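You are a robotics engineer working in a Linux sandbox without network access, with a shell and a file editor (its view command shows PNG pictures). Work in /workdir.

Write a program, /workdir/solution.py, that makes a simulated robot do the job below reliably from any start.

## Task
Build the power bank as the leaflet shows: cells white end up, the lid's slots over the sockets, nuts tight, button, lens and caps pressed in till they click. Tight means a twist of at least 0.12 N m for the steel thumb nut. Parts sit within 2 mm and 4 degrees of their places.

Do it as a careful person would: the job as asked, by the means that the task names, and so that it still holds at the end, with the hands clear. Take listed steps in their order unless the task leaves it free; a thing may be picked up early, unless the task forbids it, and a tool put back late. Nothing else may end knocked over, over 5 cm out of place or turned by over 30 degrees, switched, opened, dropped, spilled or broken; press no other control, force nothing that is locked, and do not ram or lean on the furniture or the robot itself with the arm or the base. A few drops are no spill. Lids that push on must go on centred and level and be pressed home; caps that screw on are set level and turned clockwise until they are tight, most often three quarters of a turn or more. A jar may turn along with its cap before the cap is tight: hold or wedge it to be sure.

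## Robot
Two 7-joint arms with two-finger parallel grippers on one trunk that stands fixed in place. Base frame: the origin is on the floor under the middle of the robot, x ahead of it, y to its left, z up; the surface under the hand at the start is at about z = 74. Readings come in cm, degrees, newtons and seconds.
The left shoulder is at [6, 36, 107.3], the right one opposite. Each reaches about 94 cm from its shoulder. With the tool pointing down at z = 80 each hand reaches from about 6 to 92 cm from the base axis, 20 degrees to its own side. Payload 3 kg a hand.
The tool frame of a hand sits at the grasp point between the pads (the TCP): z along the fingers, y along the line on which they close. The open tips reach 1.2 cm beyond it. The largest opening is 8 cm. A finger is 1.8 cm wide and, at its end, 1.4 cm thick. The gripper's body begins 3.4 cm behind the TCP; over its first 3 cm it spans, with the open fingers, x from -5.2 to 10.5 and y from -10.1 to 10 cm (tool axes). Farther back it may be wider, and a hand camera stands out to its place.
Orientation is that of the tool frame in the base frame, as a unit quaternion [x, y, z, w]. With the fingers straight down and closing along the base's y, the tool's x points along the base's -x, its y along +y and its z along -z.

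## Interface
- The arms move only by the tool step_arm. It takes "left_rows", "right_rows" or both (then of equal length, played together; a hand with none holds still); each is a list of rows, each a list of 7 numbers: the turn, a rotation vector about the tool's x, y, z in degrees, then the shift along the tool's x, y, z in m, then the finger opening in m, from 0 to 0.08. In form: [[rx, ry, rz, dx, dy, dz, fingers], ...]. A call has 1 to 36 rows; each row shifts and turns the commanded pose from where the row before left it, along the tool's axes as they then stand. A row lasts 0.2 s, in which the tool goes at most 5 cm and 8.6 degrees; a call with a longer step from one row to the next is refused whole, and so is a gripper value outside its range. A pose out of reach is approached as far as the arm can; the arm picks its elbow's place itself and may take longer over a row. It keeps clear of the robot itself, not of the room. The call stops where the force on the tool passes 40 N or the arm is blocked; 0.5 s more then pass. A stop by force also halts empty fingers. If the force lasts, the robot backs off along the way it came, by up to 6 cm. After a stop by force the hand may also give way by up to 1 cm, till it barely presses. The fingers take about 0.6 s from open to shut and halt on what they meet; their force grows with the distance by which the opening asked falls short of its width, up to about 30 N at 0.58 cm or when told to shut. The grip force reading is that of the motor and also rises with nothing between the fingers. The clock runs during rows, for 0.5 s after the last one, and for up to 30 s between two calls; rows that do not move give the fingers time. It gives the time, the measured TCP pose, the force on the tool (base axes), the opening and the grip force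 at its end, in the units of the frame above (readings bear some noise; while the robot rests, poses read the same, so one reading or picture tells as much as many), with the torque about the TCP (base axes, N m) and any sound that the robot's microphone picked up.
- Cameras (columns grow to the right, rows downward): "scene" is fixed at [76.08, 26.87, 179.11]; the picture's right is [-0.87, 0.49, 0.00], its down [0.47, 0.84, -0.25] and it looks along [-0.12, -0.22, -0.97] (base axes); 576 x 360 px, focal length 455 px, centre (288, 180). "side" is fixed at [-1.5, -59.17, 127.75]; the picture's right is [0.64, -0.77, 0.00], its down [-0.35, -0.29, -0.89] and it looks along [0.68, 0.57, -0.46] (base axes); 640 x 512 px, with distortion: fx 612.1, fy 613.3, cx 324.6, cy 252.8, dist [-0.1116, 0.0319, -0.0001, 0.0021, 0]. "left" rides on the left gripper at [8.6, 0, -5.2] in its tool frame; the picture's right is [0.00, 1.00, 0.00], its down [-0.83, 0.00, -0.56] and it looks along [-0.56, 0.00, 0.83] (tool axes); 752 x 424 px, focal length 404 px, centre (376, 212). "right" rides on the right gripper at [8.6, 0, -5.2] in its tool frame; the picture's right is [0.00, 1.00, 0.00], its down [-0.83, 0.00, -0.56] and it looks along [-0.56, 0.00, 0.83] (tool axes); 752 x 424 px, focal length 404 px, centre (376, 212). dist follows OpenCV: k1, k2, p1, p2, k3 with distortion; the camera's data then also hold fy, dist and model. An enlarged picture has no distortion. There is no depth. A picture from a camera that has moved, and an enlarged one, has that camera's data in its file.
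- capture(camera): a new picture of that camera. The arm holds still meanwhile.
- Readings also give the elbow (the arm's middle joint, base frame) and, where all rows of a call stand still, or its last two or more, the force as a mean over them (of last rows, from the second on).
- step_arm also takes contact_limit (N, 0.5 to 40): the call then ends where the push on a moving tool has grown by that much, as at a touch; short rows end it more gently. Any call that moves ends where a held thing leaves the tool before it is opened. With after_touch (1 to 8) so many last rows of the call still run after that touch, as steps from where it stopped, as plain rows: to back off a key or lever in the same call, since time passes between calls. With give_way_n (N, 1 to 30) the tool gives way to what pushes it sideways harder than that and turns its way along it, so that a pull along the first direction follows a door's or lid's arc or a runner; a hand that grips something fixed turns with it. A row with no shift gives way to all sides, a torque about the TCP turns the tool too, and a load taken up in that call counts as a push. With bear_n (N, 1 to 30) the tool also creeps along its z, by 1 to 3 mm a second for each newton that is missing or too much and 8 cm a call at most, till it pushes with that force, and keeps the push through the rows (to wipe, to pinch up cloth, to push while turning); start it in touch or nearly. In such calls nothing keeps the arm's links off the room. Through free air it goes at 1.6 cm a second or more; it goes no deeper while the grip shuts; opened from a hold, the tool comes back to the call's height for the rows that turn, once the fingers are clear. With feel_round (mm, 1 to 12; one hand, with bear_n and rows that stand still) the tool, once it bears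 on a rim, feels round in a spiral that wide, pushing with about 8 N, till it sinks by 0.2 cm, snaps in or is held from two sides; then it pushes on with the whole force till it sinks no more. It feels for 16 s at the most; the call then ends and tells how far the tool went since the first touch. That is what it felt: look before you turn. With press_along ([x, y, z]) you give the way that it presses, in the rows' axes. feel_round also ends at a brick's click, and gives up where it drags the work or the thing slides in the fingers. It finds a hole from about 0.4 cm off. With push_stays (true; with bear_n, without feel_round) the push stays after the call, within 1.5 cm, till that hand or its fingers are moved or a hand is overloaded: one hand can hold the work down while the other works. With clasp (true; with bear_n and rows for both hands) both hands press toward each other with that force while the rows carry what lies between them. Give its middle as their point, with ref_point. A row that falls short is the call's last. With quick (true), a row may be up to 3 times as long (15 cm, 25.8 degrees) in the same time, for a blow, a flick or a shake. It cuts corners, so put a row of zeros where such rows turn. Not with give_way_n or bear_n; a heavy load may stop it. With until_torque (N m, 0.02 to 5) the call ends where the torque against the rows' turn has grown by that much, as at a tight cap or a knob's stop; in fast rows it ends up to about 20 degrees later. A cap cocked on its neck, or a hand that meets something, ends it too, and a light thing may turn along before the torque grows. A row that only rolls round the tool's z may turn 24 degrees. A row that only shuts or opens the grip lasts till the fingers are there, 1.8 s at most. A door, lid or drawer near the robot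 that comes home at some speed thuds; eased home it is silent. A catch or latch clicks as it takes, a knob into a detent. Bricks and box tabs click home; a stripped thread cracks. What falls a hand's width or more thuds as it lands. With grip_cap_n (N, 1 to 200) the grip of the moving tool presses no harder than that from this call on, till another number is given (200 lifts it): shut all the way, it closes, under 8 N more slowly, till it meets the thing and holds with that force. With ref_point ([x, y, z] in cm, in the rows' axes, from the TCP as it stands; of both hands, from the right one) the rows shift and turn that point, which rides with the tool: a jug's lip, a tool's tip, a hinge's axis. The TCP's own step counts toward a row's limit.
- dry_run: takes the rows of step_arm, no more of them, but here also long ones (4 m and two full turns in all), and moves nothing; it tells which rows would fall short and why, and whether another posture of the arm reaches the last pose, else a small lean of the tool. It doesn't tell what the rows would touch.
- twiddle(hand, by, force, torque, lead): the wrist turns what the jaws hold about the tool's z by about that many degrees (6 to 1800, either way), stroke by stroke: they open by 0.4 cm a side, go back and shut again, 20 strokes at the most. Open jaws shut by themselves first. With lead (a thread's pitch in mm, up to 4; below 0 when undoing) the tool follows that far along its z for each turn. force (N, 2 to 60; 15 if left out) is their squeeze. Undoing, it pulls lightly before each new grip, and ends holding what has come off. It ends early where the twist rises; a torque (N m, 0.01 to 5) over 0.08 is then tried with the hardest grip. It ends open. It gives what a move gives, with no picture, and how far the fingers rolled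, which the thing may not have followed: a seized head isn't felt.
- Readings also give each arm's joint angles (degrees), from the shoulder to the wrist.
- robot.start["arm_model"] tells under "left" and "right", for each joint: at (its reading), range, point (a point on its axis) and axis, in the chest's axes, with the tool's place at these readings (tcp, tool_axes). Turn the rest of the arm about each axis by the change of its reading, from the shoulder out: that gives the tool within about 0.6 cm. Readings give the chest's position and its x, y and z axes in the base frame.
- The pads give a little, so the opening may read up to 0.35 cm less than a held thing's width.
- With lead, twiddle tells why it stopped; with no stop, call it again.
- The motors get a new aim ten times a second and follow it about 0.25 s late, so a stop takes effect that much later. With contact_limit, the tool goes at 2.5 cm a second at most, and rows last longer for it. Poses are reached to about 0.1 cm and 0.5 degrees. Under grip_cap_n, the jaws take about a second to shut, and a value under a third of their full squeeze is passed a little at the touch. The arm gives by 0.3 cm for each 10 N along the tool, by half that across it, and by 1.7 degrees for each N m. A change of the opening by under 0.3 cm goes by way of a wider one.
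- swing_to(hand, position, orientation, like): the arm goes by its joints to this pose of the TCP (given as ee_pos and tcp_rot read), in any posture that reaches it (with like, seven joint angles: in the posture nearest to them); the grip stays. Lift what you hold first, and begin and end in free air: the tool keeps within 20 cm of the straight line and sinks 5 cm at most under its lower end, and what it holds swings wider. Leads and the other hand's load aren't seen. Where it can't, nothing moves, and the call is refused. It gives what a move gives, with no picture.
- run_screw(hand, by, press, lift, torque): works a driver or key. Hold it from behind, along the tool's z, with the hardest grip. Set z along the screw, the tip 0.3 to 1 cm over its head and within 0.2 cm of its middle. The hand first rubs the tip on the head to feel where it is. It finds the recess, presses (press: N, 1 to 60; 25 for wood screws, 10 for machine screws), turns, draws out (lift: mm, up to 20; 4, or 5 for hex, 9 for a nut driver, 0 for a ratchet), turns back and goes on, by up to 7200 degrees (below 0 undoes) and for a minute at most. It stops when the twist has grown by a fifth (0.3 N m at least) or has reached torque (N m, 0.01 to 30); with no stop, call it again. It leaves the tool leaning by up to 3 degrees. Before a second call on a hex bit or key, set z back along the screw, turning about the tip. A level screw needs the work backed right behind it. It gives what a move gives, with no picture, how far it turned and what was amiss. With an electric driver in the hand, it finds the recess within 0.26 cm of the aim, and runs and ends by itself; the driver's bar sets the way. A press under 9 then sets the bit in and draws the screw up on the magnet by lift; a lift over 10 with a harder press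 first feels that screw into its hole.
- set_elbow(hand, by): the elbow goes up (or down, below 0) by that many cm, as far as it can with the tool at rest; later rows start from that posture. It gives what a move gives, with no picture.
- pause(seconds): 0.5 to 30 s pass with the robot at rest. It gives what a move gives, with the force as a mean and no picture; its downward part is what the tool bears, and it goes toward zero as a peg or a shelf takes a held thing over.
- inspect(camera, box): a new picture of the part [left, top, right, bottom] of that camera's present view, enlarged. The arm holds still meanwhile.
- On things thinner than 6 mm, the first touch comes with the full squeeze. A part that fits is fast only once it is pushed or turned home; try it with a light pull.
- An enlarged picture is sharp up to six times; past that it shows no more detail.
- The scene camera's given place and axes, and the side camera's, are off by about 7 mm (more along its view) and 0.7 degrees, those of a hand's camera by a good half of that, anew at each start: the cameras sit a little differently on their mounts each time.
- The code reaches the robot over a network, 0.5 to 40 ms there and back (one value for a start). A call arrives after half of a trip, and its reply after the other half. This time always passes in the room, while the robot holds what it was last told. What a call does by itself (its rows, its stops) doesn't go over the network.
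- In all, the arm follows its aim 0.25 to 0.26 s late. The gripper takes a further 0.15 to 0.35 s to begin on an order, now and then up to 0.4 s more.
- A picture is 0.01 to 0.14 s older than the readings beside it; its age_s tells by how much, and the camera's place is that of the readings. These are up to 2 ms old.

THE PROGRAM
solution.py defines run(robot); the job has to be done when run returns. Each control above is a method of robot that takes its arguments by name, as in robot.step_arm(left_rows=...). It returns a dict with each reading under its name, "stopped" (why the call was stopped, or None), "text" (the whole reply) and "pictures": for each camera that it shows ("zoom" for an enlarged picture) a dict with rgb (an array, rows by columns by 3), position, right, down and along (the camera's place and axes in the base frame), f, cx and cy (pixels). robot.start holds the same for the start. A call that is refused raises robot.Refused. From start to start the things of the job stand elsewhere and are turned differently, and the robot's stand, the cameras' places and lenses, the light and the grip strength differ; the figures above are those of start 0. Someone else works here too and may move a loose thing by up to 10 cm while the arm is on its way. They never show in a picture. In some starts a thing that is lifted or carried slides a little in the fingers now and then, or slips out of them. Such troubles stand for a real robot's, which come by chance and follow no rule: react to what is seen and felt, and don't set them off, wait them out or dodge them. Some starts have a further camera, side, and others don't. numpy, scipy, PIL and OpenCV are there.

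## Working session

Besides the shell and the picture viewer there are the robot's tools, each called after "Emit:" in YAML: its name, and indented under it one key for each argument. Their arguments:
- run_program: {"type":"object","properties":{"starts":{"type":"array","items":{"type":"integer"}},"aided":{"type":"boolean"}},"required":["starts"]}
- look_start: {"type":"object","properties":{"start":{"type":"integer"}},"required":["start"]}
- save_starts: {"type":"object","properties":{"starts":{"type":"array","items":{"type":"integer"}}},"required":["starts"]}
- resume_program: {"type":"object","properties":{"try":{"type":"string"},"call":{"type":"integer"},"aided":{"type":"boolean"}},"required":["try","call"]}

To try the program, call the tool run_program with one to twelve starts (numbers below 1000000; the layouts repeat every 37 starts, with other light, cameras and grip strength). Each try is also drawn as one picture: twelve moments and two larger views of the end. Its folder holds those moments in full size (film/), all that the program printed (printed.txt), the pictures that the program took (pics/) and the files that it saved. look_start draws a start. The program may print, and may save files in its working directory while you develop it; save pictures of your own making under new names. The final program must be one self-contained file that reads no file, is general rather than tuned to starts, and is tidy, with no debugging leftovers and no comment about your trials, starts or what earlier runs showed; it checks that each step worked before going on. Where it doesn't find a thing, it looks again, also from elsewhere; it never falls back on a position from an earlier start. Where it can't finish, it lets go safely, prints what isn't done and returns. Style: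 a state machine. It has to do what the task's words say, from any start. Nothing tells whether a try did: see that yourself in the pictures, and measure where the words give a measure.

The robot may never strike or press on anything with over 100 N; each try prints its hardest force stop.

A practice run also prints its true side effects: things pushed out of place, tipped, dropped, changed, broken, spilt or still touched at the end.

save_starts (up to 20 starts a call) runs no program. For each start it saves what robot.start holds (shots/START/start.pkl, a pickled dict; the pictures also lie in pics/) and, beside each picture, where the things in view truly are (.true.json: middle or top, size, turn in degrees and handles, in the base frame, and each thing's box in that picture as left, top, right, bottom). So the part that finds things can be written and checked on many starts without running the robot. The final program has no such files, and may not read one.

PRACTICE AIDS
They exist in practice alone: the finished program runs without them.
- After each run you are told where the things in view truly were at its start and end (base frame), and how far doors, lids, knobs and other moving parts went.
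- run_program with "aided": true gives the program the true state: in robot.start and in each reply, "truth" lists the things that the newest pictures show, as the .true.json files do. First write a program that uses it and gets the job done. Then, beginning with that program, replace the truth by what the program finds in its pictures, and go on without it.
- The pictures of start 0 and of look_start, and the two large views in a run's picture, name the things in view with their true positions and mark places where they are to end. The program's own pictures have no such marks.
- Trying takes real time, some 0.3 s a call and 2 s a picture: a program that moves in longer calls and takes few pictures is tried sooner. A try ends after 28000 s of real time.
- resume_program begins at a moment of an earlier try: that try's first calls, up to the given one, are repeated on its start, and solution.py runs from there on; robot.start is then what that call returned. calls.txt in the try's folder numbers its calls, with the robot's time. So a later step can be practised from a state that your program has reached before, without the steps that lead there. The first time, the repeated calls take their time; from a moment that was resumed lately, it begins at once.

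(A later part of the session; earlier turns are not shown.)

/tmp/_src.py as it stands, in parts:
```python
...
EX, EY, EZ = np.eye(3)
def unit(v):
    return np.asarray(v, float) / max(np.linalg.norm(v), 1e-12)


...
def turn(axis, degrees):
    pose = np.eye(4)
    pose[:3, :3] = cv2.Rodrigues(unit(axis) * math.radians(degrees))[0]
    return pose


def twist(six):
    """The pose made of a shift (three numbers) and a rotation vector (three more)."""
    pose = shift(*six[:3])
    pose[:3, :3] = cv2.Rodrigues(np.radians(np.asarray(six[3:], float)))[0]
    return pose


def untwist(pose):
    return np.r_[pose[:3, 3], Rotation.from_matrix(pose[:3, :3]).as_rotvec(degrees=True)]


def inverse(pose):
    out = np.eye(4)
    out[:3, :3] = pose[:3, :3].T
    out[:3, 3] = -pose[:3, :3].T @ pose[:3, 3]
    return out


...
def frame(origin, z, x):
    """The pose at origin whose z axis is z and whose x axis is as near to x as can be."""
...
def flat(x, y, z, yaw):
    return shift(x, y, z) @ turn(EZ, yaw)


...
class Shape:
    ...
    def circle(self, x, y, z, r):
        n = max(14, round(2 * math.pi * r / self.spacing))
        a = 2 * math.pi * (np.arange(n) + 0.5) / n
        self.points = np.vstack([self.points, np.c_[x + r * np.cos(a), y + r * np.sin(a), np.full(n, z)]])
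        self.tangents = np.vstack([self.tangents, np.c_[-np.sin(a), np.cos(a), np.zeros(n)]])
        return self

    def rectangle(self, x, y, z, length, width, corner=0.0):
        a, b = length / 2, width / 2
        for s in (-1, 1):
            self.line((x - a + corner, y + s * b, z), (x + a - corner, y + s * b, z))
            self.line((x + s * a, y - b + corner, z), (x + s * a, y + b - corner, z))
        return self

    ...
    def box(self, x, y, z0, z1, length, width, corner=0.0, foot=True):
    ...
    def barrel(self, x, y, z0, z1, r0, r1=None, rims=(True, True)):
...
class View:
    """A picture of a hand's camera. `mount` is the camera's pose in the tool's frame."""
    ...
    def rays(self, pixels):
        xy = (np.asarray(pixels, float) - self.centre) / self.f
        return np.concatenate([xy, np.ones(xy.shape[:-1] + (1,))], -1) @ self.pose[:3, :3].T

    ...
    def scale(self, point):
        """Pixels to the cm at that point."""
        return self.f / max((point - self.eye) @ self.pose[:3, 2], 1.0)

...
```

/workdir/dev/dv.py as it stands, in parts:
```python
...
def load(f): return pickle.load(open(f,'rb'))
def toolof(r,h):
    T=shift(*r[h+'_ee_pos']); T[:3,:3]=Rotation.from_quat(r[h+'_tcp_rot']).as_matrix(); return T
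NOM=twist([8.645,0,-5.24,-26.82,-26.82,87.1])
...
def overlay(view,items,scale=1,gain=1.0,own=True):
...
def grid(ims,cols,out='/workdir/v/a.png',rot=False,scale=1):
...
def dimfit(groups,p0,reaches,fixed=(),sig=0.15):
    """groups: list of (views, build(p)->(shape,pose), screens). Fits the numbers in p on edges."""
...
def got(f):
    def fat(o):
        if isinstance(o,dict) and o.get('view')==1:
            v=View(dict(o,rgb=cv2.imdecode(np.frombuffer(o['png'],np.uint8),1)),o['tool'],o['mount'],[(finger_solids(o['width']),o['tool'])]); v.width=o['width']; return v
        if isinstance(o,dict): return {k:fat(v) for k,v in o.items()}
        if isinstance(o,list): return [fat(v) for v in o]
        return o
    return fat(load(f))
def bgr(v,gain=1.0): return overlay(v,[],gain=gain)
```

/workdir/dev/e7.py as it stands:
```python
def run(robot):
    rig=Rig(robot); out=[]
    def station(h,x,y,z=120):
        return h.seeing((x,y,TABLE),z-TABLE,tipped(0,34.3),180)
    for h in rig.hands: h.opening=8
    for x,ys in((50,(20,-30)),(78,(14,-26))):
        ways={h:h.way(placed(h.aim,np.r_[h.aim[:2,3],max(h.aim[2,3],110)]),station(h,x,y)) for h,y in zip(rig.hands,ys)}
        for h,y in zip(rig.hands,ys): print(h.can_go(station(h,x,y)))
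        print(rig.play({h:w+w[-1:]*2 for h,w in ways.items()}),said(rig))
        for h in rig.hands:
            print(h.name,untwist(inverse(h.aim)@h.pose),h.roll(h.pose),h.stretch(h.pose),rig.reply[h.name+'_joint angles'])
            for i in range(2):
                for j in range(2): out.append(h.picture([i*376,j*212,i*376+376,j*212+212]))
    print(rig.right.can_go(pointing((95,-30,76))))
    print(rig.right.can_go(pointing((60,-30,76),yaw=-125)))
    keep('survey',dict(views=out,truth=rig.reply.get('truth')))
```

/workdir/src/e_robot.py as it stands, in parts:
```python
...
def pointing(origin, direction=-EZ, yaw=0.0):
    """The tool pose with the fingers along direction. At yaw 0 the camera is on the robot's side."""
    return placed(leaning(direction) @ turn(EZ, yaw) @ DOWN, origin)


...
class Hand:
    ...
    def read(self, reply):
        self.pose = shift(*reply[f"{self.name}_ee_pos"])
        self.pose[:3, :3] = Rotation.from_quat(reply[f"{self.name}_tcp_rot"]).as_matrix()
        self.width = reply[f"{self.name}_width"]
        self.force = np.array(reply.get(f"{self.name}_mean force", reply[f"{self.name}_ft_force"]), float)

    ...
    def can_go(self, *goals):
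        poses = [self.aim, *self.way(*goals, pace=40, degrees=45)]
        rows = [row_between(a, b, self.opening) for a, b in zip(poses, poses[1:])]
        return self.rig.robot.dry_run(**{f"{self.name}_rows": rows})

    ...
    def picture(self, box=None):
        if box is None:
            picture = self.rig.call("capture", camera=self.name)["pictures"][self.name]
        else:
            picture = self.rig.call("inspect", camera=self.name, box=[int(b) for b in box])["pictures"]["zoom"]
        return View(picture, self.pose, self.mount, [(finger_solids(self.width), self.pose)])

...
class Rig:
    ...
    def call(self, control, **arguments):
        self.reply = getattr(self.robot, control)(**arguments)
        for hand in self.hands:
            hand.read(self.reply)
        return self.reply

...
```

Emit:
run_program:
  starts: [37,39]
  aided: true

```text
start 37: the program crashed; ended at 7 s after 4 calls; force stops 0; side effects: none; picture: runs/011_start37/film.png
truly, at the start (base frame, cm): lithium cell middle [56.5, 39.7, 77.2], turned 61.0 degrees; lithium cell middle [51.1, 18.5, 77.6], turned -53.0 degrees; lithium cell middle [50.4, 14.1, 77.6], turned -6.0 degrees; lithium cell middle [49.6, 9.8, 77.6], turned 41.0 degrees; lithium cell middle [69.9, 34.7, 77.2], turned 99.0 degrees; lithium cell middle [69.1, 23.9, 77.2], turned -17.0 degrees; lithium cell middle [55.1, 13.3, 77.6], turned -178.0 degrees; lithium cell middle [58.2, 2.9, 77.2], turned -129.0 degrees; upright charging board middle [76.2, -12.0, 77.4], turned -90.0 degrees; contact bar middle [60.7, -37.9, 74.4], turned 8.0 degrees; contact bar middle [81.7, -18.2, 74.4], turned 103.0 degrees; socket board middle [67.5, -12.0, 76.7], turned -90.0 degrees;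 aluminium sleeve middle [77.5, 24.6, 77.9], turned -53.0 degrees; power bank lid middle [74.5, -26.0, 76.5], turned -90.0 degrees; steel thumb nut middle [62.9, 18.7, 74.6], turned 131.0 degrees; steel thumb nut middle [39.2, -23.1, 74.6], turned -148.0 degrees
truly, at the end (base frame, cm): lithium cell middle [56.5, 39.7, 77.2], turned 61.0 degrees; lithium cell middle [51.1, 18.5, 77.6], turned -53.0 degrees; lithium cell middle [50.4, 14.1, 77.6], turned -6.0 degrees; lithium cell middle [49.6, 9.8, 77.6], turned 41.0 degrees; lithium cell middle [69.9, 34.7, 77.2], turned 99.0 degrees; lithium cell middle [69.1, 23.9, 77.2], turned -17.0 degrees; lithium cell middle [55.1, 13.3, 77.6], turned -178.0 degrees; lithium cell middle [58.2, 2.9, 77.2], turned -129.0 degrees; upright charging board middle [76.2, -12.0, 77.4], turned -90.0 degrees; contact bar middle [60.7, -37.9, 74.4], turned 8.0 degrees; contact bar middle [81.7, -18.2, 74.4], turned 103.0 degrees; socket board middle [67.5, -12.0, 76.7], turned -90.0 degrees; aluminium sleeve middle [77.5, 24.6, 77.9], turned -53.0 degrees; power bank lid middle [74.5, -26.0, 76.5], turned -90.0 degrees; steel thumb nut middle [62.9, 18.7, 74.6], turned 131.0 degrees; steel thumb nut middle [39.2, -23.1, 74.6], turned -148.0 degrees
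 [1.8, 1.8, 6.5], 'yaw': -178.0, 'tilt': 0, 'foot_top_z': [74.4, 80.9]}, {'name': 'lithium cell', 'centre': [58.2, 2.9, 77.2], 'size': [1.8, 1.8, 6.5], 'yaw': -129.0, 'tilt': 0, 'foot_top_z': [74.0, 80.5]}, {'name': 'upright charging board', 'centre': [76.2, -12.0, 77.4], 'size': [5.8, 0.8, 6.0], 'yaw': -90.0, 'tilt': 3, 'foot_top_z': [74.4, 80.4]}, {'name': 'contact bar', 'centre': [60.7, -37.9, 74.4], 'size': [8.5, 2.2, 0.9], 'yaw': 8.0, 'tilt': 0, 'foot_top_z': [74.0, 74.9]}, {'name': 'contact bar', 'centre': [81.7, -18.2, 74.4], 'size': [8.5, 2.2, 0.9], 'yaw': 103.0, 'tilt': 0, 'foot_top_z': [74.0, 74.9]}, {'name': 'socket board', 'centre': [67.5, -12.0, 76.7], 'size': [8.8, 5.0, 0.9], 'yaw': -90.0, 'tilt': 0, 'foot_top_z': [76.2, 77.1]}, {'name': 'aluminium sleeve', 'centre': [77.5, 24.6, 77.9], 'size': [9.6, 6.0, 7.8], 'yaw': -53.0, 'tilt': 0, 'foot_top_z': [74.0, 81.8]}, {'name': 'power bank lid', 'centre': [74.5, -26.0, 76.5], 'size': [9.6, 6.0, 0.7], 'yaw': -90.0, 'tilt': 0, 'foot_top_z': [76.2, 76.9]}, {'name': 'steel thumb nut', 'centre': [62.9, 18.7, 74.6], 'size': [1.8, 1.8, 1.3], 'yaw': 131.0, 'tilt': 0, 'foot_top_z': [74.0, 75.3]}, {'name': 'steel thumb nut', 'centre': [39.2, -23.1, 74.6], 'size': [1.8, 1.8, 1.3], 'yaw': -148.0, 'tilt': 0, 'foot_top_z': [74.0, 75.3]}], 'pictures': {}}
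None 
left [-0.071  0.003  0.048 -0.076  0.251 -0.143] -112.93205049001261 29.389295521505897 [29.3, -36.3, -6.0, 157.8, -34.3, 30.4, -130.9]
Traceback (most recent call last):
  File "solution.py", line 596, in run
    for j in range(2): out.append(h.picture([i*376,j*212,i*376+376,j*212+212]))
                                  ~~~~~~~~~^^^^^^^^^^^^^^^^^^^^^^^^^^^^^^^^^^^
  File "solution.py", line 579, in _picture
    v=_pic(self,box); v.width=self.width; return v
  File "solution.py", line 520, in picture
    picture = self.rig.call("inspect", camera=self.name, box=[int(b) for b in box])["pictures"]["zoom"]
              ~~~~~~~~~~~~~^^^^^^^^^^^^^^^^^^^^^^^^^^^^^^^^^^^^^^^^^^^^^^^^^^^^^^^^
  File "solution.py", line 545, in call
    hand.read(self.reply)
    ~~~~~~~~~^^^^^^^^^^^^
  File "solution.py", line 463, in read
    self.pose = shift(*reply[f"{self.name}_ee_pos"])
                       ~~~~~^^^^^^^^^^^^^^^^^^^^^^^
KeyError: 'left_ee_pos'

start 39: the program crashed; ended at 7 s after 4 calls; force stops 0; side effects: none; picture: runs/011_start39/film.png
truly, at the start (base frame, cm): lithium cell middle [47.6, 21.2, 77.2], turned 70.0 degrees; lithium cell middle [60.6, 15.2, 77.6], turned -43.0 degrees; lithium cell middle [60.6, 10.8, 77.6], turned 4.0 degrees; lithium cell middle [46.2, -6.9, 77.2], turned -160.0 degrees; lithium cell middle [85.9, 17.1, 77.2], turned -92.0 degrees; lithium cell middle [65.4, 15.2, 77.6], turned 145.0 degrees; lithium cell middle [65.4, 10.8, 77.6], turned -168.0 degrees; lithium cell middle [78.1, -2.9, 77.2], turned 39.0 degrees; upright charging board middle [76.2, -27.0, 77.4], turned -90.0 degrees; contact bar middle [94.2, -37.8, 74.4], turned 104.0 degrees; contact bar middle [71.4, -49.9, 74.4], turned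 -176.0 degrees; socket board middle [67.5, -27.0, 76.7], turned -90.0 degrees; aluminium sleeve middle [75.2, 10.0, 77.9], turned -50.0 degrees; power bank lid middle [74.5, -41.0, 76.5], turned -90.0 degrees; steel thumb nut middle [72.7, -22.8, 76.0], turned 36.0 degrees; steel thumb nut middle [60.3, -15.6, 74.6], turned 140.0 degrees
truly, at the end (base frame, cm): lithium cell middle [47.6, 21.2, 77.2], turned 70.0 degrees; lithium cell middle [60.6, 15.2, 77.6], turned -43.0 degrees; lithium cell middle [60.6, 10.8, 77.6], turned 4.0 degrees; lithium cell middle [46.2, -6.9, 77.2], turned -160.0 degrees; lithium cell middle [85.9, 17.1, 77.2], turned -92.0 degrees; lithium cell middle [65.4, 15.2, 77.6], turned 145.0 degrees; lithium cell middle [65.4, 10.8, 77.6], turned -168.0 degrees; lithium cell middle [78.1, -2.9, 77.2], turned 39.0 degrees; upright charging board middle [76.2, -27.0, 77.4], turned -90.0 degrees; contact bar middle [94.2, -37.8, 74.4], turned 104.0 degrees; contact bar middle [71.4, -49.9, 74.4], turned -176.0 degrees; socket board middle [67.5, -27.0, 76.7], turned -90.0 degrees; aluminium sleeve middle [75.2, 10.0, 77.9], turned -50.0 degrees; power bank lid middle [74.5, -41.0, 76.5], turned -90.0 degrees; steel thumb nut middle [72.7, -22.8, 76.0], turned 36.0 degrees; steel thumb nut middle [60.3, -15.6, 74.6], turned 140.0 degrees
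 [1.8, 1.8, 6.5], 'yaw': -168.0, 'tilt': 0, 'foot_top_z': [74.4, 80.9]}, {'name': 'lithium cell', 'centre': [78.1, -2.9, 77.2], 'size': [1.8, 1.8, 6.5], 'yaw': 39.0, 'tilt': 0, 'foot_top_z': [74.0, 80.5]}, {'name': 'upright charging board', 'centre': [76.2, -27.0, 77.4], 'size': [5.8, 0.8, 6.0], 'yaw': -90.0, 'tilt': 3, 'foot_top_z': [74.4, 80.4]}, {'name': 'contact bar', 'centre': [94.2, -37.8, 74.4], 'size': [8.5, 2.2, 0.9], 'yaw': 104.0, 'tilt': 0, 'foot_top_z': [74.0, 74.9]}, {'name': 'contact bar', 'centre': [71.4, -49.9, 74.4], 'size': [8.5, 2.2, 0.9], 'yaw': -176.0, 'tilt': 0, 'foot_top_z': [74.0, 74.9]}, {'name': 'socket board', 'centre': [67.5, -27.0, 76.7], 'size': [8.8, 5.0, 0.9], 'yaw': -90.0, 'tilt': 0, 'foot_top_z': [76.2, 77.1]}, {'name': 'aluminium sleeve', 'centre': [75.2, 10.0, 77.9], 'size': [9.6, 6.0, 7.8], 'yaw': -50.0, 'tilt': 0, 'foot_top_z': [74.0, 81.8]}, {'name': 'power bank lid', 'centre': [74.5, -41.0, 76.5], 'size': [9.6, 6.0, 0.7], 'yaw': -90.0, 'tilt': 0, 'foot_top_z': [76.2, 76.9]}, {'name': 'steel thumb nut', 'centre': [72.7, -22.8, 76.0], 'size': [1.8, 1.8, 1.3], 'yaw': 36.0, 'tilt': 0, 'foot_top_z': [75.4, 76.7]}, {'name': 'steel thumb nut', 'centre': [60.3, -15.6, 74.6], 'size': [1.8, 1.8, 1.3], 'yaw': 140.0, 'tilt': 0, 'foot_top_z': [74.0, 75.3]}], 'pictures': {}}
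None 
left [ 0.043 -0.087 -0.031 -0.     0.141  0.   ] -113.18865798717871 29.50744029759679 [28.0, -36.3, -4.9, 157.8, -32.7, 30.1, -132.4]
Traceback (most recent call last):
  File "solution.py", line 596, in run
    for j in range(2): out.append(h.picture([i*376,j*212,i*376+376,j*212+212]))
                                  ~~~~~~~~~^^^^^^^^^^^^^^^^^^^^^^^^^^^^^^^^^^^
  File "solution.py", line 579, in _picture
    v=_pic(self,box); v.width=self.width; return v
  File "solution.py", line 520, in picture
    picture = self.rig.call("inspect", camera=self.name, box=[int(b) for b in box])["pictures"]["zoom"]
              ~~~~~~~~~~~~~^^^^^^^^^^^^^^^^^^^^^^^^^^^^^^^^^^^^^^^^^^^^^^^^^^^^^^^^
  File "solution.py", line 545, in call
    hand.read(self.reply)
    ~~~~~~~~~^^^^^^^^^^^^
  File "solution.py", line 463, in read
    self.pose = shift(*reply[f"{self.name}_ee_pos"])
                       ~~~~~^^^^^^^^^^^^^^^^^^^^^^^
KeyError: 'left_ee_pos'
```

```bash
cd /workdir; python3 - <<'EOF'
import re
p='src/e_robot.py'; s=open(p).read()
s=s.replace('''        if box is None:
            picture = self.rig.call("capture", camera=self.name)["pictures"][self.name]
        else:
            picture = self.rig.call("inspect", camera=self.name, box=[int(b) for b in box])["pictures"]["zoom"]
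''','''        if box is None:
            picture = self.rig.robot.capture(camera=self.name)["pictures"][self.name]
        else:
            picture = self.rig.robot.inspect(camera=self.name, box=[int(b) for b in box])["pictures"]["zoom"]
''')
open(p,'w').write(s)
p='dev/e7.py'; s=open(p).read()
s=s.replace("print(h.can_go(station(h,x,y)))","print(h.can_go(station(h,x,y))['text'][-400:])").replace("print(rig.right.can_go(pointing((95,-30,76))))","print(rig.right.can_go(pointing((95,-30,76)))['text'][-600:])").replace("print(rig.right.can_go(pointing((60,-30,76),yaw=-125)))","print(rig.right.can_go(pointing((60,-30,76),yaw=-115))['text'][-600:])")
open(p,'w').write(s)
EOF
grep -o "^{'stopped.\{0,60\}" runs/011_start37/printed.txt; grep -o "'chest axes.\{0,300\}" runs/011_start37/printed.txt | head -2;  dev/mk dev/e7.py
```

```text
{'stopped': None, 'text': 'every row is in reach', 'every row is in r
{'stopped': None, 'text': 'every row is in reach', 'every row is in r
599 solution.py
```

Emit:
run_program:
  starts: [39]
  aided: true

```text
start 39: the program ran to its end; ended at 10 s after 24 calls; force stops 0; side effects: none; picture: runs/012_start39/film.png
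truly, at the start (base frame, cm): lithium cell middle [47.6, 21.2, 77.2], turned 70.0 degrees; lithium cell middle [60.6, 15.2, 77.6], turned -43.0 degrees; lithium cell middle [60.6, 10.8, 77.6], turned 4.0 degrees; lithium cell middle [46.2, -6.9, 77.2], turned -160.0 degrees; lithium cell middle [85.9, 17.1, 77.2], turned -92.0 degrees; lithium cell middle [65.4, 15.2, 77.6], turned 145.0 degrees; lithium cell middle [65.4, 10.8, 77.6], turned -168.0 degrees; lithium cell middle [78.1, -2.9, 77.2], turned 39.0 degrees; upright charging board middle [76.2, -27.0, 77.4], turned -90.0 degrees; contact bar middle [94.2, -37.8, 74.4], turned 104.0 degrees; contact bar middle [71.4, -49.9, 74.4], turned -176.0 degrees; socket board middle [67.5, -27.0, 76.7], turned -90.0 degrees; aluminium sleeve middle [75.2, 10.0, 77.9], turned -50.0 degrees; power bank lid middle [74.5, -41.0, 76.5], turned -90.0 degrees; steel thumb nut middle [72.7, -22.8, 76.0], turned 36.0 degrees; steel thumb nut middle [60.3, -15.6, 74.6], turned 140.0 degrees
truly, at the end (base frame, cm): lithium cell middle [47.6, 21.2, 77.2], turned 70.0 degrees; lithium cell middle [60.6, 15.2, 77.6], turned -43.0 degrees; lithium cell middle [60.6, 10.8, 77.6], turned 4.0 degrees; lithium cell middle [46.2, -6.9, 77.2], turned -160.0 degrees; lithium cell middle [85.9, 17.1, 77.2], turned -92.0 degrees; lithium cell middle [65.4, 15.2, 77.6], turned 145.0 degrees; lithium cell middle [65.4, 10.8, 77.6], turned -168.0 degrees; lithium cell middle [78.1, -2.9, 77.2], turned 39.0 degrees; upright charging board middle [76.2, -27.0, 77.4], turned -90.0 degrees; contact bar middle [94.2, -37.8, 74.4], turned 104.0 degrees; contact bar middle [71.4, -49.9, 74.4], turned -176.0 degrees; socket board middle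 [67.5, -27.0, 76.7], turned -90.0 degrees; aluminium sleeve middle [75.2, 10.0, 77.9], turned -50.0 degrees; power bank lid middle [74.5, -41.0, 76.5], turned -90.0 degrees; steel thumb nut middle [72.7, -22.8, 76.0], turned 36.0 degrees; steel thumb nut middle [60.3, -15.6, 74.6], turned 140.0 degrees
every row is in reach
every row is in reach
None 
left [ 0.043 -0.077  0.005  0.109 -0.111  0.034] -113.18618130923485 29.61141025268929 [28.1, -36.2, -4.9, 157.6, -32.6, 30.4, -132.5]
right [-0.01  -0.057 -0.007 -0.219 -0.221 -0.068] 126.34592693220623 26.65753318121151 [29.8, -45.6, -22.4, 162.0, -41.1, 32.6, -141.6]
every row is in reach
every row is in reach
None 
left [-0.068  0.123  0.026  0.109 -0.111  0.034] -116.90329300542186 55.159623394362264 [26.3, 14.0, -8.0, 106.4, -18.7, 28.4, -146.9]
right [-0.085  0.013  0.086 -0.109 -0.111 -0.034] 126.6190172007972 52.04413752154242 [42.2, 10.7, -34.6, 114.5, 1.2, 22.8, -171.1]
right hand would fall short: row 4, 5 (row 4: the arm is stretched; short by 2.5 cm and 11.0 degrees; no clear posture reaches the last pose from here)
every row is in reach
```

```bash
cd /workdir/dev; cat > t8.py <<'EOF'
from dv import *
S=got(sys.argv[1]); V=S['views']; ims=[]
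for k in range(4):
    a=[bgr(v) for v in V[4*k:4*k+4]]
    ims.append(np.vstack([np.hstack([a[0],a[2]]),np.hstack([a[1],a[3]])]))
grid([ims[2],ims[3],ims[0],ims[1]],2,scale=.55)
EOF
python3 t8.py ../runs/012_start39/survey.pkl
```

```text
(no output)
```

View /workdir/v/a.png

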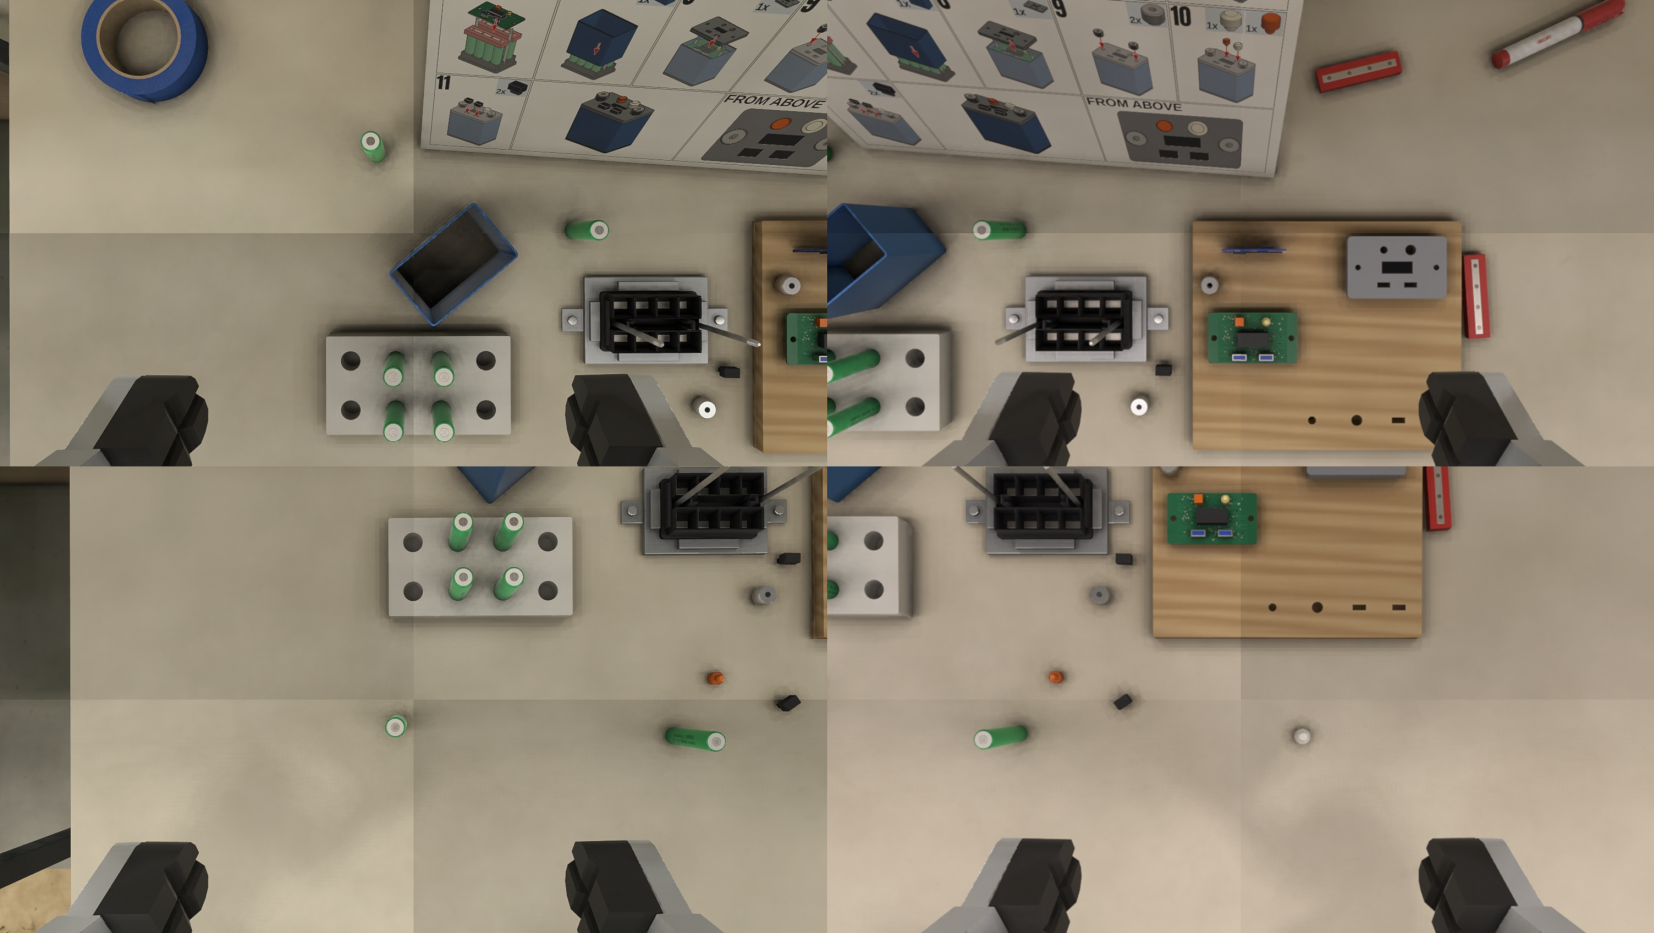

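```bash
cd /workdir/dev; cat > old.py <<'EOF'
from dv import *
R10='/workdir/runs/010_start0/'; R9='/workdir/runs/009_start0/'; R5='/workdir/runs/005_start0/'; R7='/workdir/runs/007_start0/'
M=load('M1.pkl')
G=[];T=[]
for k in range(14):
    p=load(R10+f'cright{k}.pkl'); G.append(frame(p['position'],p['along'],p['right'])); T.append(toolof(load(R10+f'cright{k}_r.pkl'),'right'))
sol=least_squares(lambda x:np.concatenate([untwist(inverse(g)@twist(x[:6])@t@NOM@twist(x[6:]))*[1,1,1,.3,.3,.3] for g,t in zip(G,T)]),np.zeros(12))
B,N=twist(sol.x[:6]),NOM@twist(sol.x[6:])
def OV(f):
    p=load(f); g=frame(p['position'],p['along'],p['right']); return View(p,inverse(B)@g@inverse(N),M['right'])
def V(n,k): return [OV(R9+f'{n}_{i}.pkl') for i in range(k)]
if __name__=='__main__':
    print(sol.x,np.abs(sol.fun).max())
    print(sorted(f for f in os.listdir(R9) if f.endswith('pkl')))
    grid([bgr(v,2.2) for v in V('base',4)],2,rot=True)
EOF
python3 old.py; cat t3.py | head -50
```

```text
[ 0.054  0.043 -0.053 -0.007 -0.059 -0.003  0.005 -0.013  0.016  0.015  0.022 -0.012] 0.03143922622712782
['bar_0.pkl', 'bar_1.pkl', 'bar_2.pkl', 'base_0.pkl', 'base_1.pkl', 'base_2.pkl', 'base_3.pkl', 'base_4.pkl', 'btn_0.pkl', 'btn_1.pkl', 'btn_2.pkl', 'btn_3.pkl', 'cap1_0.pkl', 'cap1_1.pkl', 'cap1_2.pkl', 'cap1_3.pkl', 'cap2_0.pkl', 'cap2_1.pkl', 'cap2_2.pkl', 'cap2_3.pkl', 'cell_0.pkl', 'cell_1.pkl', 'lens_0.pkl', 'lens_1.pkl', 'lens_2.pkl', 'lens_3.pkl', 'lid_0.pkl', 'lid_1.pkl', 'nut_0.pkl', 'nut_1.pkl', 'nut_2.pkl', 'nut_3.pkl', 'sb_0.pkl', 'sb_1.pkl', 'sb_2.pkl', 'up_0.pkl', 'up_1.pkl', 'up_2.pkl']
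from dv import *
R='/workdir/runs/007_start0/'; Q='/workdir/runs/009_start0/'; P='/workdir/runs/005_start0/'
m=np.load('m0.npy')
def V(n,k): return [View(load(Q+f'{n}_{i}.pkl')) for i in range(k)]
vs=V('base',5)+[View(load(P+f'base_{a}z.pkl')) for a in 'abc']
def fx(p):
    s=Shape(0.2713)
    s.box(0,0,0,p['ph'],p['PL'],p['PW'],foot=False)
    for a in(-1,1):
        s.box(a*(p['PL']/2+p['el']/2),0,0,p['eh'],p['el'],p['ew'],foot=False); s.barrel(a*p['bx'],0,p['eh'],p['bh'],p['br'],rims=(False,True))
        s.barrel(a*3.8,0,1,p['sh'],p['sr'],rims=(False,False))
        s.barrel(a*3.8,0,p['sh'],p['st'],p['sr'],p['sr2'],rims=(False,True))
        s.box(0,a*p['ry'],p['f'],p['wh'],p['RL'],p['RW'],foot=False)
    s.box(0,0,p['ph'],p['f'],9.6,6,corner=0.4)
    return s,flat(p['x'],p['y'],74,p['yaw'])
p=dict(x=68.5,y=5,yaw=-90,ph=.4,PL=12.6,PW=9,el=2,ew=2.4,eh=.4,bx=7.3,bh=.6,br=.45,sh=10,st=10.3,sr=.25,sr2=.1,ry=1.55,f=.9,wh=2.2,RL=8.5,RW=2.2)
p,_=devfit(vs,fx,p,[0.8,0.6,0.5,0.3,0.3,0.2,0.2],False,m,False,fixed=[k for k in p if k not in('x','y','yaw')])
p,_=devfit(vs,fx,p,[.4,.3,.3,.2,.2,.2,.15,.15,0.12,0.1,0.08,0.06,0.04,0.04],False,m)
grid([overlay(v,[fx(p)],gain=1.8) for v in vs[:2]+vs[3:]],2,'/workdir/v/a.png',True)
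```

View /workdir/v/a.png

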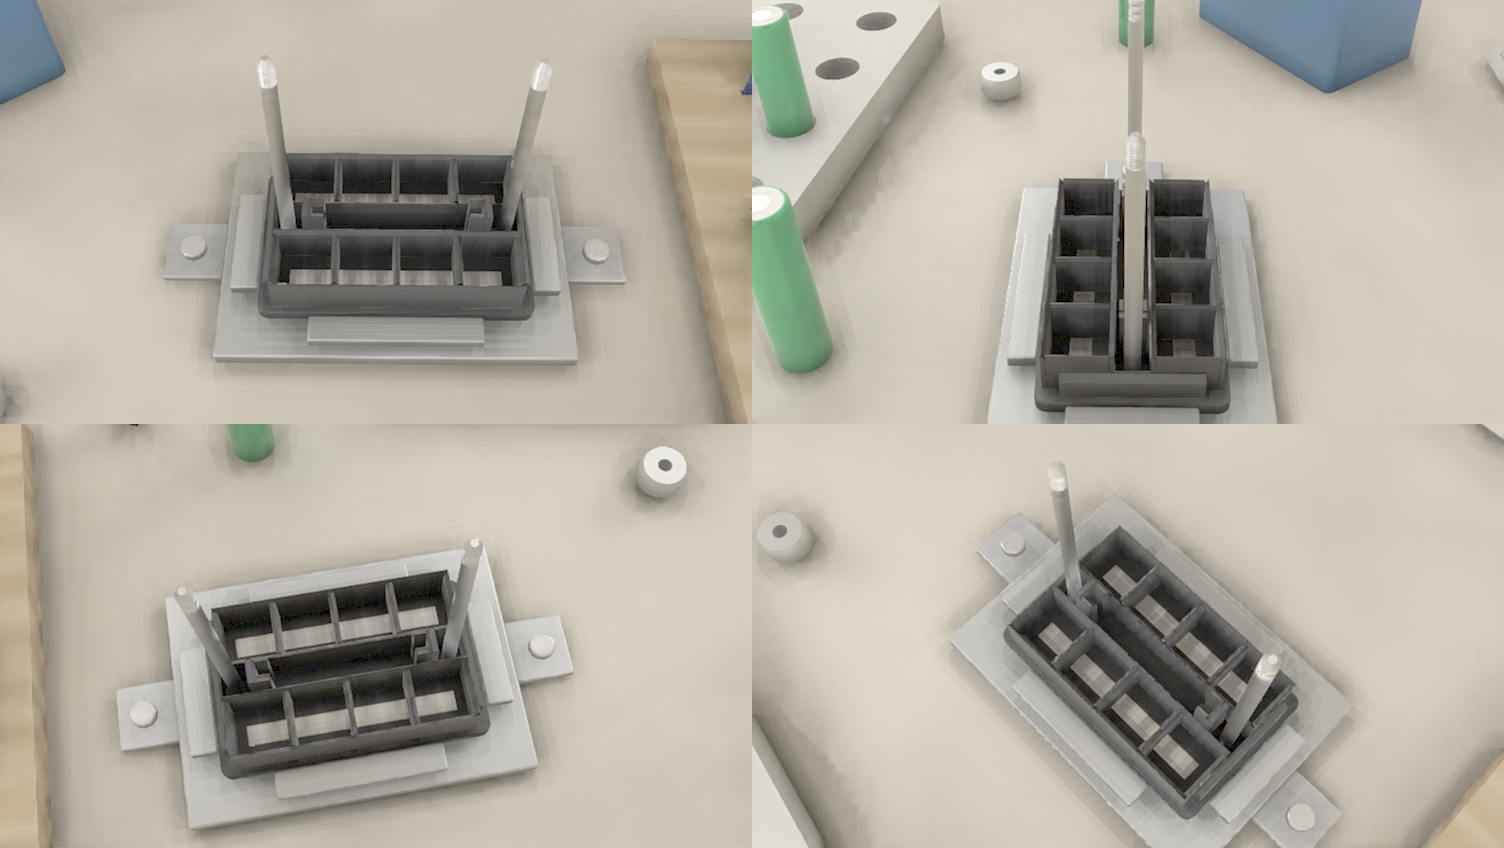

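```bash
cd /workdir/dev; cat > t9.py <<'EOF'
from old import *
ims=[]
def go(name,vs,b,p,pose=('x','y','z','yaw','tx'),fixed=(),gain=1.3,n=1,r0=.4):
    print(name)
    import io,contextlib
    with contextlib.redirect_stdout(io.StringIO()):
        p=dimfit([(vs,b,())],p,[r0,r0*.7,r0*.5,.15,.1],fixed=[k for k in p if k not in pose or k in fixed])
    p=dimfit([(vs,b,())],p,[.12,0.1,0.08,0.06,0.04,0.03,0.03],fixed=fixed,sig=.05)
    ims.extend(overlay(v,[b(p)],gain=gain)[:,126:626] for v in vs[:n]); return p
def sb(p):
    s=Shape(0.1913)
    s.box(0,0,-p['t'],0,p['L'],p['W'],corner=.35)
    for a in(-1,1): s.circle(a*3.8,0,0,p['hr']); s.box(a*1.3,-1.7,0,p['uh'],p['ul'],p['uw'])
    s.box(0,0,0,p['dh'],p['dl'],p['dw']); s.box(-1.3,1.7,0,p['oh'],p['ol'],p['ol'])
    return s,flat(p['x'],p['y'],p['z'],p['yaw'])
go('sb',V('sb',3),sb,dict(x=67.5,y=-12,z=76.35,yaw=-90,t=.16,L=8.8,W=5,hr=.285,uh=.7,ul=1.36,uw=.53,dh=.77,dl=3,dw=1.39,oh=.54,ol=.8),n=2)
def up(p):
    s=Shape(0.1913)
    s.box(0,0,-4.9,0,p['L'],p['t'],foot=False)
    return s,flat(p['x'],p['y'],p['z'],p['yaw'])@turn(EX,p['tx'])
go('up',V('up',3),up,dict(x=76.35,y=-12,z=80.4,yaw=-90,tx=-3,t=.16,L=5.8),n=3)
def bar(p):
    s=Shape(0.1913)
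    s.box(0,0,0,p['H'],p['L'],p['W']); s.rectangle(0,0,p['H'],p['l'],p['w'])
    for k in range(4): s.circle((k-1.5)*p['p'],0,p['H'],p['r'])
    return s,flat(p['x'],p['y'],74,p['yaw'])
go('bar',V('bar',3),bar,dict(x=60.7,y=-37.9,yaw=8,H=.9,L=8.5,W=2.2,l=7.6,w=.7,p=2.1,r=.2))
def cell(p):
    s=Shape(0.1913)
    s.barrel(0,0,p['z0'],p['H']-.1,p['R'],rims=(True,False)); s.circle(0,0,p['H'],p['r']); s.circle(0,0,p['H'],p['r2'])
    return s,flat(p['x'],p['y'],74,0)
go('cell',V('cell',2),cell,dict(x=58.2,y=2.9,z0=0.05,H=6.5,R=.92,r=.75,r2=.38))
def lid(p):
    s=Shape(0.1913).box(0,0,-p['t'],0,p['L'],p['W'],corner=.5)
    for a in(-1,1): s.circle(a*3.8,0,0,p['hr']); s.rectangle(a*1.3,-1.7,0,p['sl'],p['sw'])
    s.circle(-1.3,1.7,0,p['br']).circle(1.3,1.7,0,p['lr']).rectangle(0,0,0,p['wl'],p['ww'])
    return s,flat(p['x'],p['y'],p['z'],p['yaw'])
go('lid',[OV(R7+f'cal{k}.pkl') for k in range(10)]+V('lid',2),lid,dict(x=74.5,y=-26,z=76.85,yaw=-90,t=.7,L=9.6,W=6,hr=.28,sl=1.25,sw=.5,br=.37,lr=.52,wl=3,ww=1.2),n=2)
grid(ims,3,rot=True)
EOF
python3 t9.py;  python3 -c "
from old import *
grid([bgr(v,1.6)[40:384,200:552] for n in('cap1','btn','lens','nut') for v in V(n,4)],4,'/workdir/v/b.png',rot=True,scale=.9)
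for n in('cap1','cap2','btn','lens','nut'):
    vs=V(n,4); A=[];b=[]
    for v in vs:
        d=unit(v.rays([376,212])); P=np.eye(3)-np.outer(d,d); A.append(P); b.append(P@v.eye)
    print(n,np.linalg.lstsq(np.vstack(A),np.concatenate(b),rcond=None)[0],[v.scale(np.array([60,-20,74.5])).round() for v in vs])
"
```

```text
sb
median px [0.27, 0.39, 0.67]
{'x': 67.488, 'y': -11.999, 'z': 76.317, 'yaw': -90.082, 't': 0.14, 'L': 8.798, 'W': 4.995, 'hr': 0.287, 'uh': 0.757, 'ul': 1.362, 'uw': 0.596, 'dh': 0.767, 'dl': 3.002, 'dw': 1.388, 'oh': 0.539, 'ol': 0.799}
up
median px [1.76, 0.86, 1.33]
{'x': 76.303, 'y': -11.981, 'z': 80.44, 'yaw': -89.917, 'tx': -3.224, 't': 0.148, 'L': 5.779}
bar
median px [1.15, 1.04, 0.8]
{'x': 60.695, 'y': -37.882, 'yaw': 8.18, 'H': 0.856, 'L': 8.486, 'W': 2.206, 'l': 7.608, 'w': 0.715, 'p': 2.1, 'r': 0.213}
cell
median px [0.22, 0.19]
{'x': 58.177, 'y': 2.938, 'z0': 0.114, 'H': 6.496, 'R': 0.908, 'r': 0.758, 'r2': 0.397}
lid
median px [0.37, 1.01, 0.24, 0.55, 0.25, 0.74, 0.19, 0.51, 0.22, 1.16, 0.78, 1.86]
{'x': 74.498, 'y': -25.982, 'z': 76.861, 'yaw': -90.052, 't': 0.697, 'L': 9.603, 'W': 6.005, 'hr': 0.277, 'sl': 1.246, 'sw': 0.506, 'br': 0.366, 'lr': 0.518, 'wl': 2.987, 'ww': 1.187}
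cap1 [57.02  -2.135 74.402] [np.float64(106.0), np.float64(190.0), np.float64(166.0), np.float64(130.0)]
cap2 [ 45.409 -18.409  74.408] [np.float64(96.0), np.float64(98.0), np.float64(261.0), np.float64(132.0)]
btn [ 54.442 -14.025  74.402] [np.float64(122.0), np.float64(123.0), np.float64(189.0), np.float64(150.0)]
lens [50.533 -8.226 74.426] [np.float64(108.0), np.float64(160.0), np.float64(276.0), np.float64(147.0)]
nut [ 39.332 -23.099  74.39 ] [np.float64(85.0), np.float64(81.0), np.float64(336.0), np.float64(121.0)]
```

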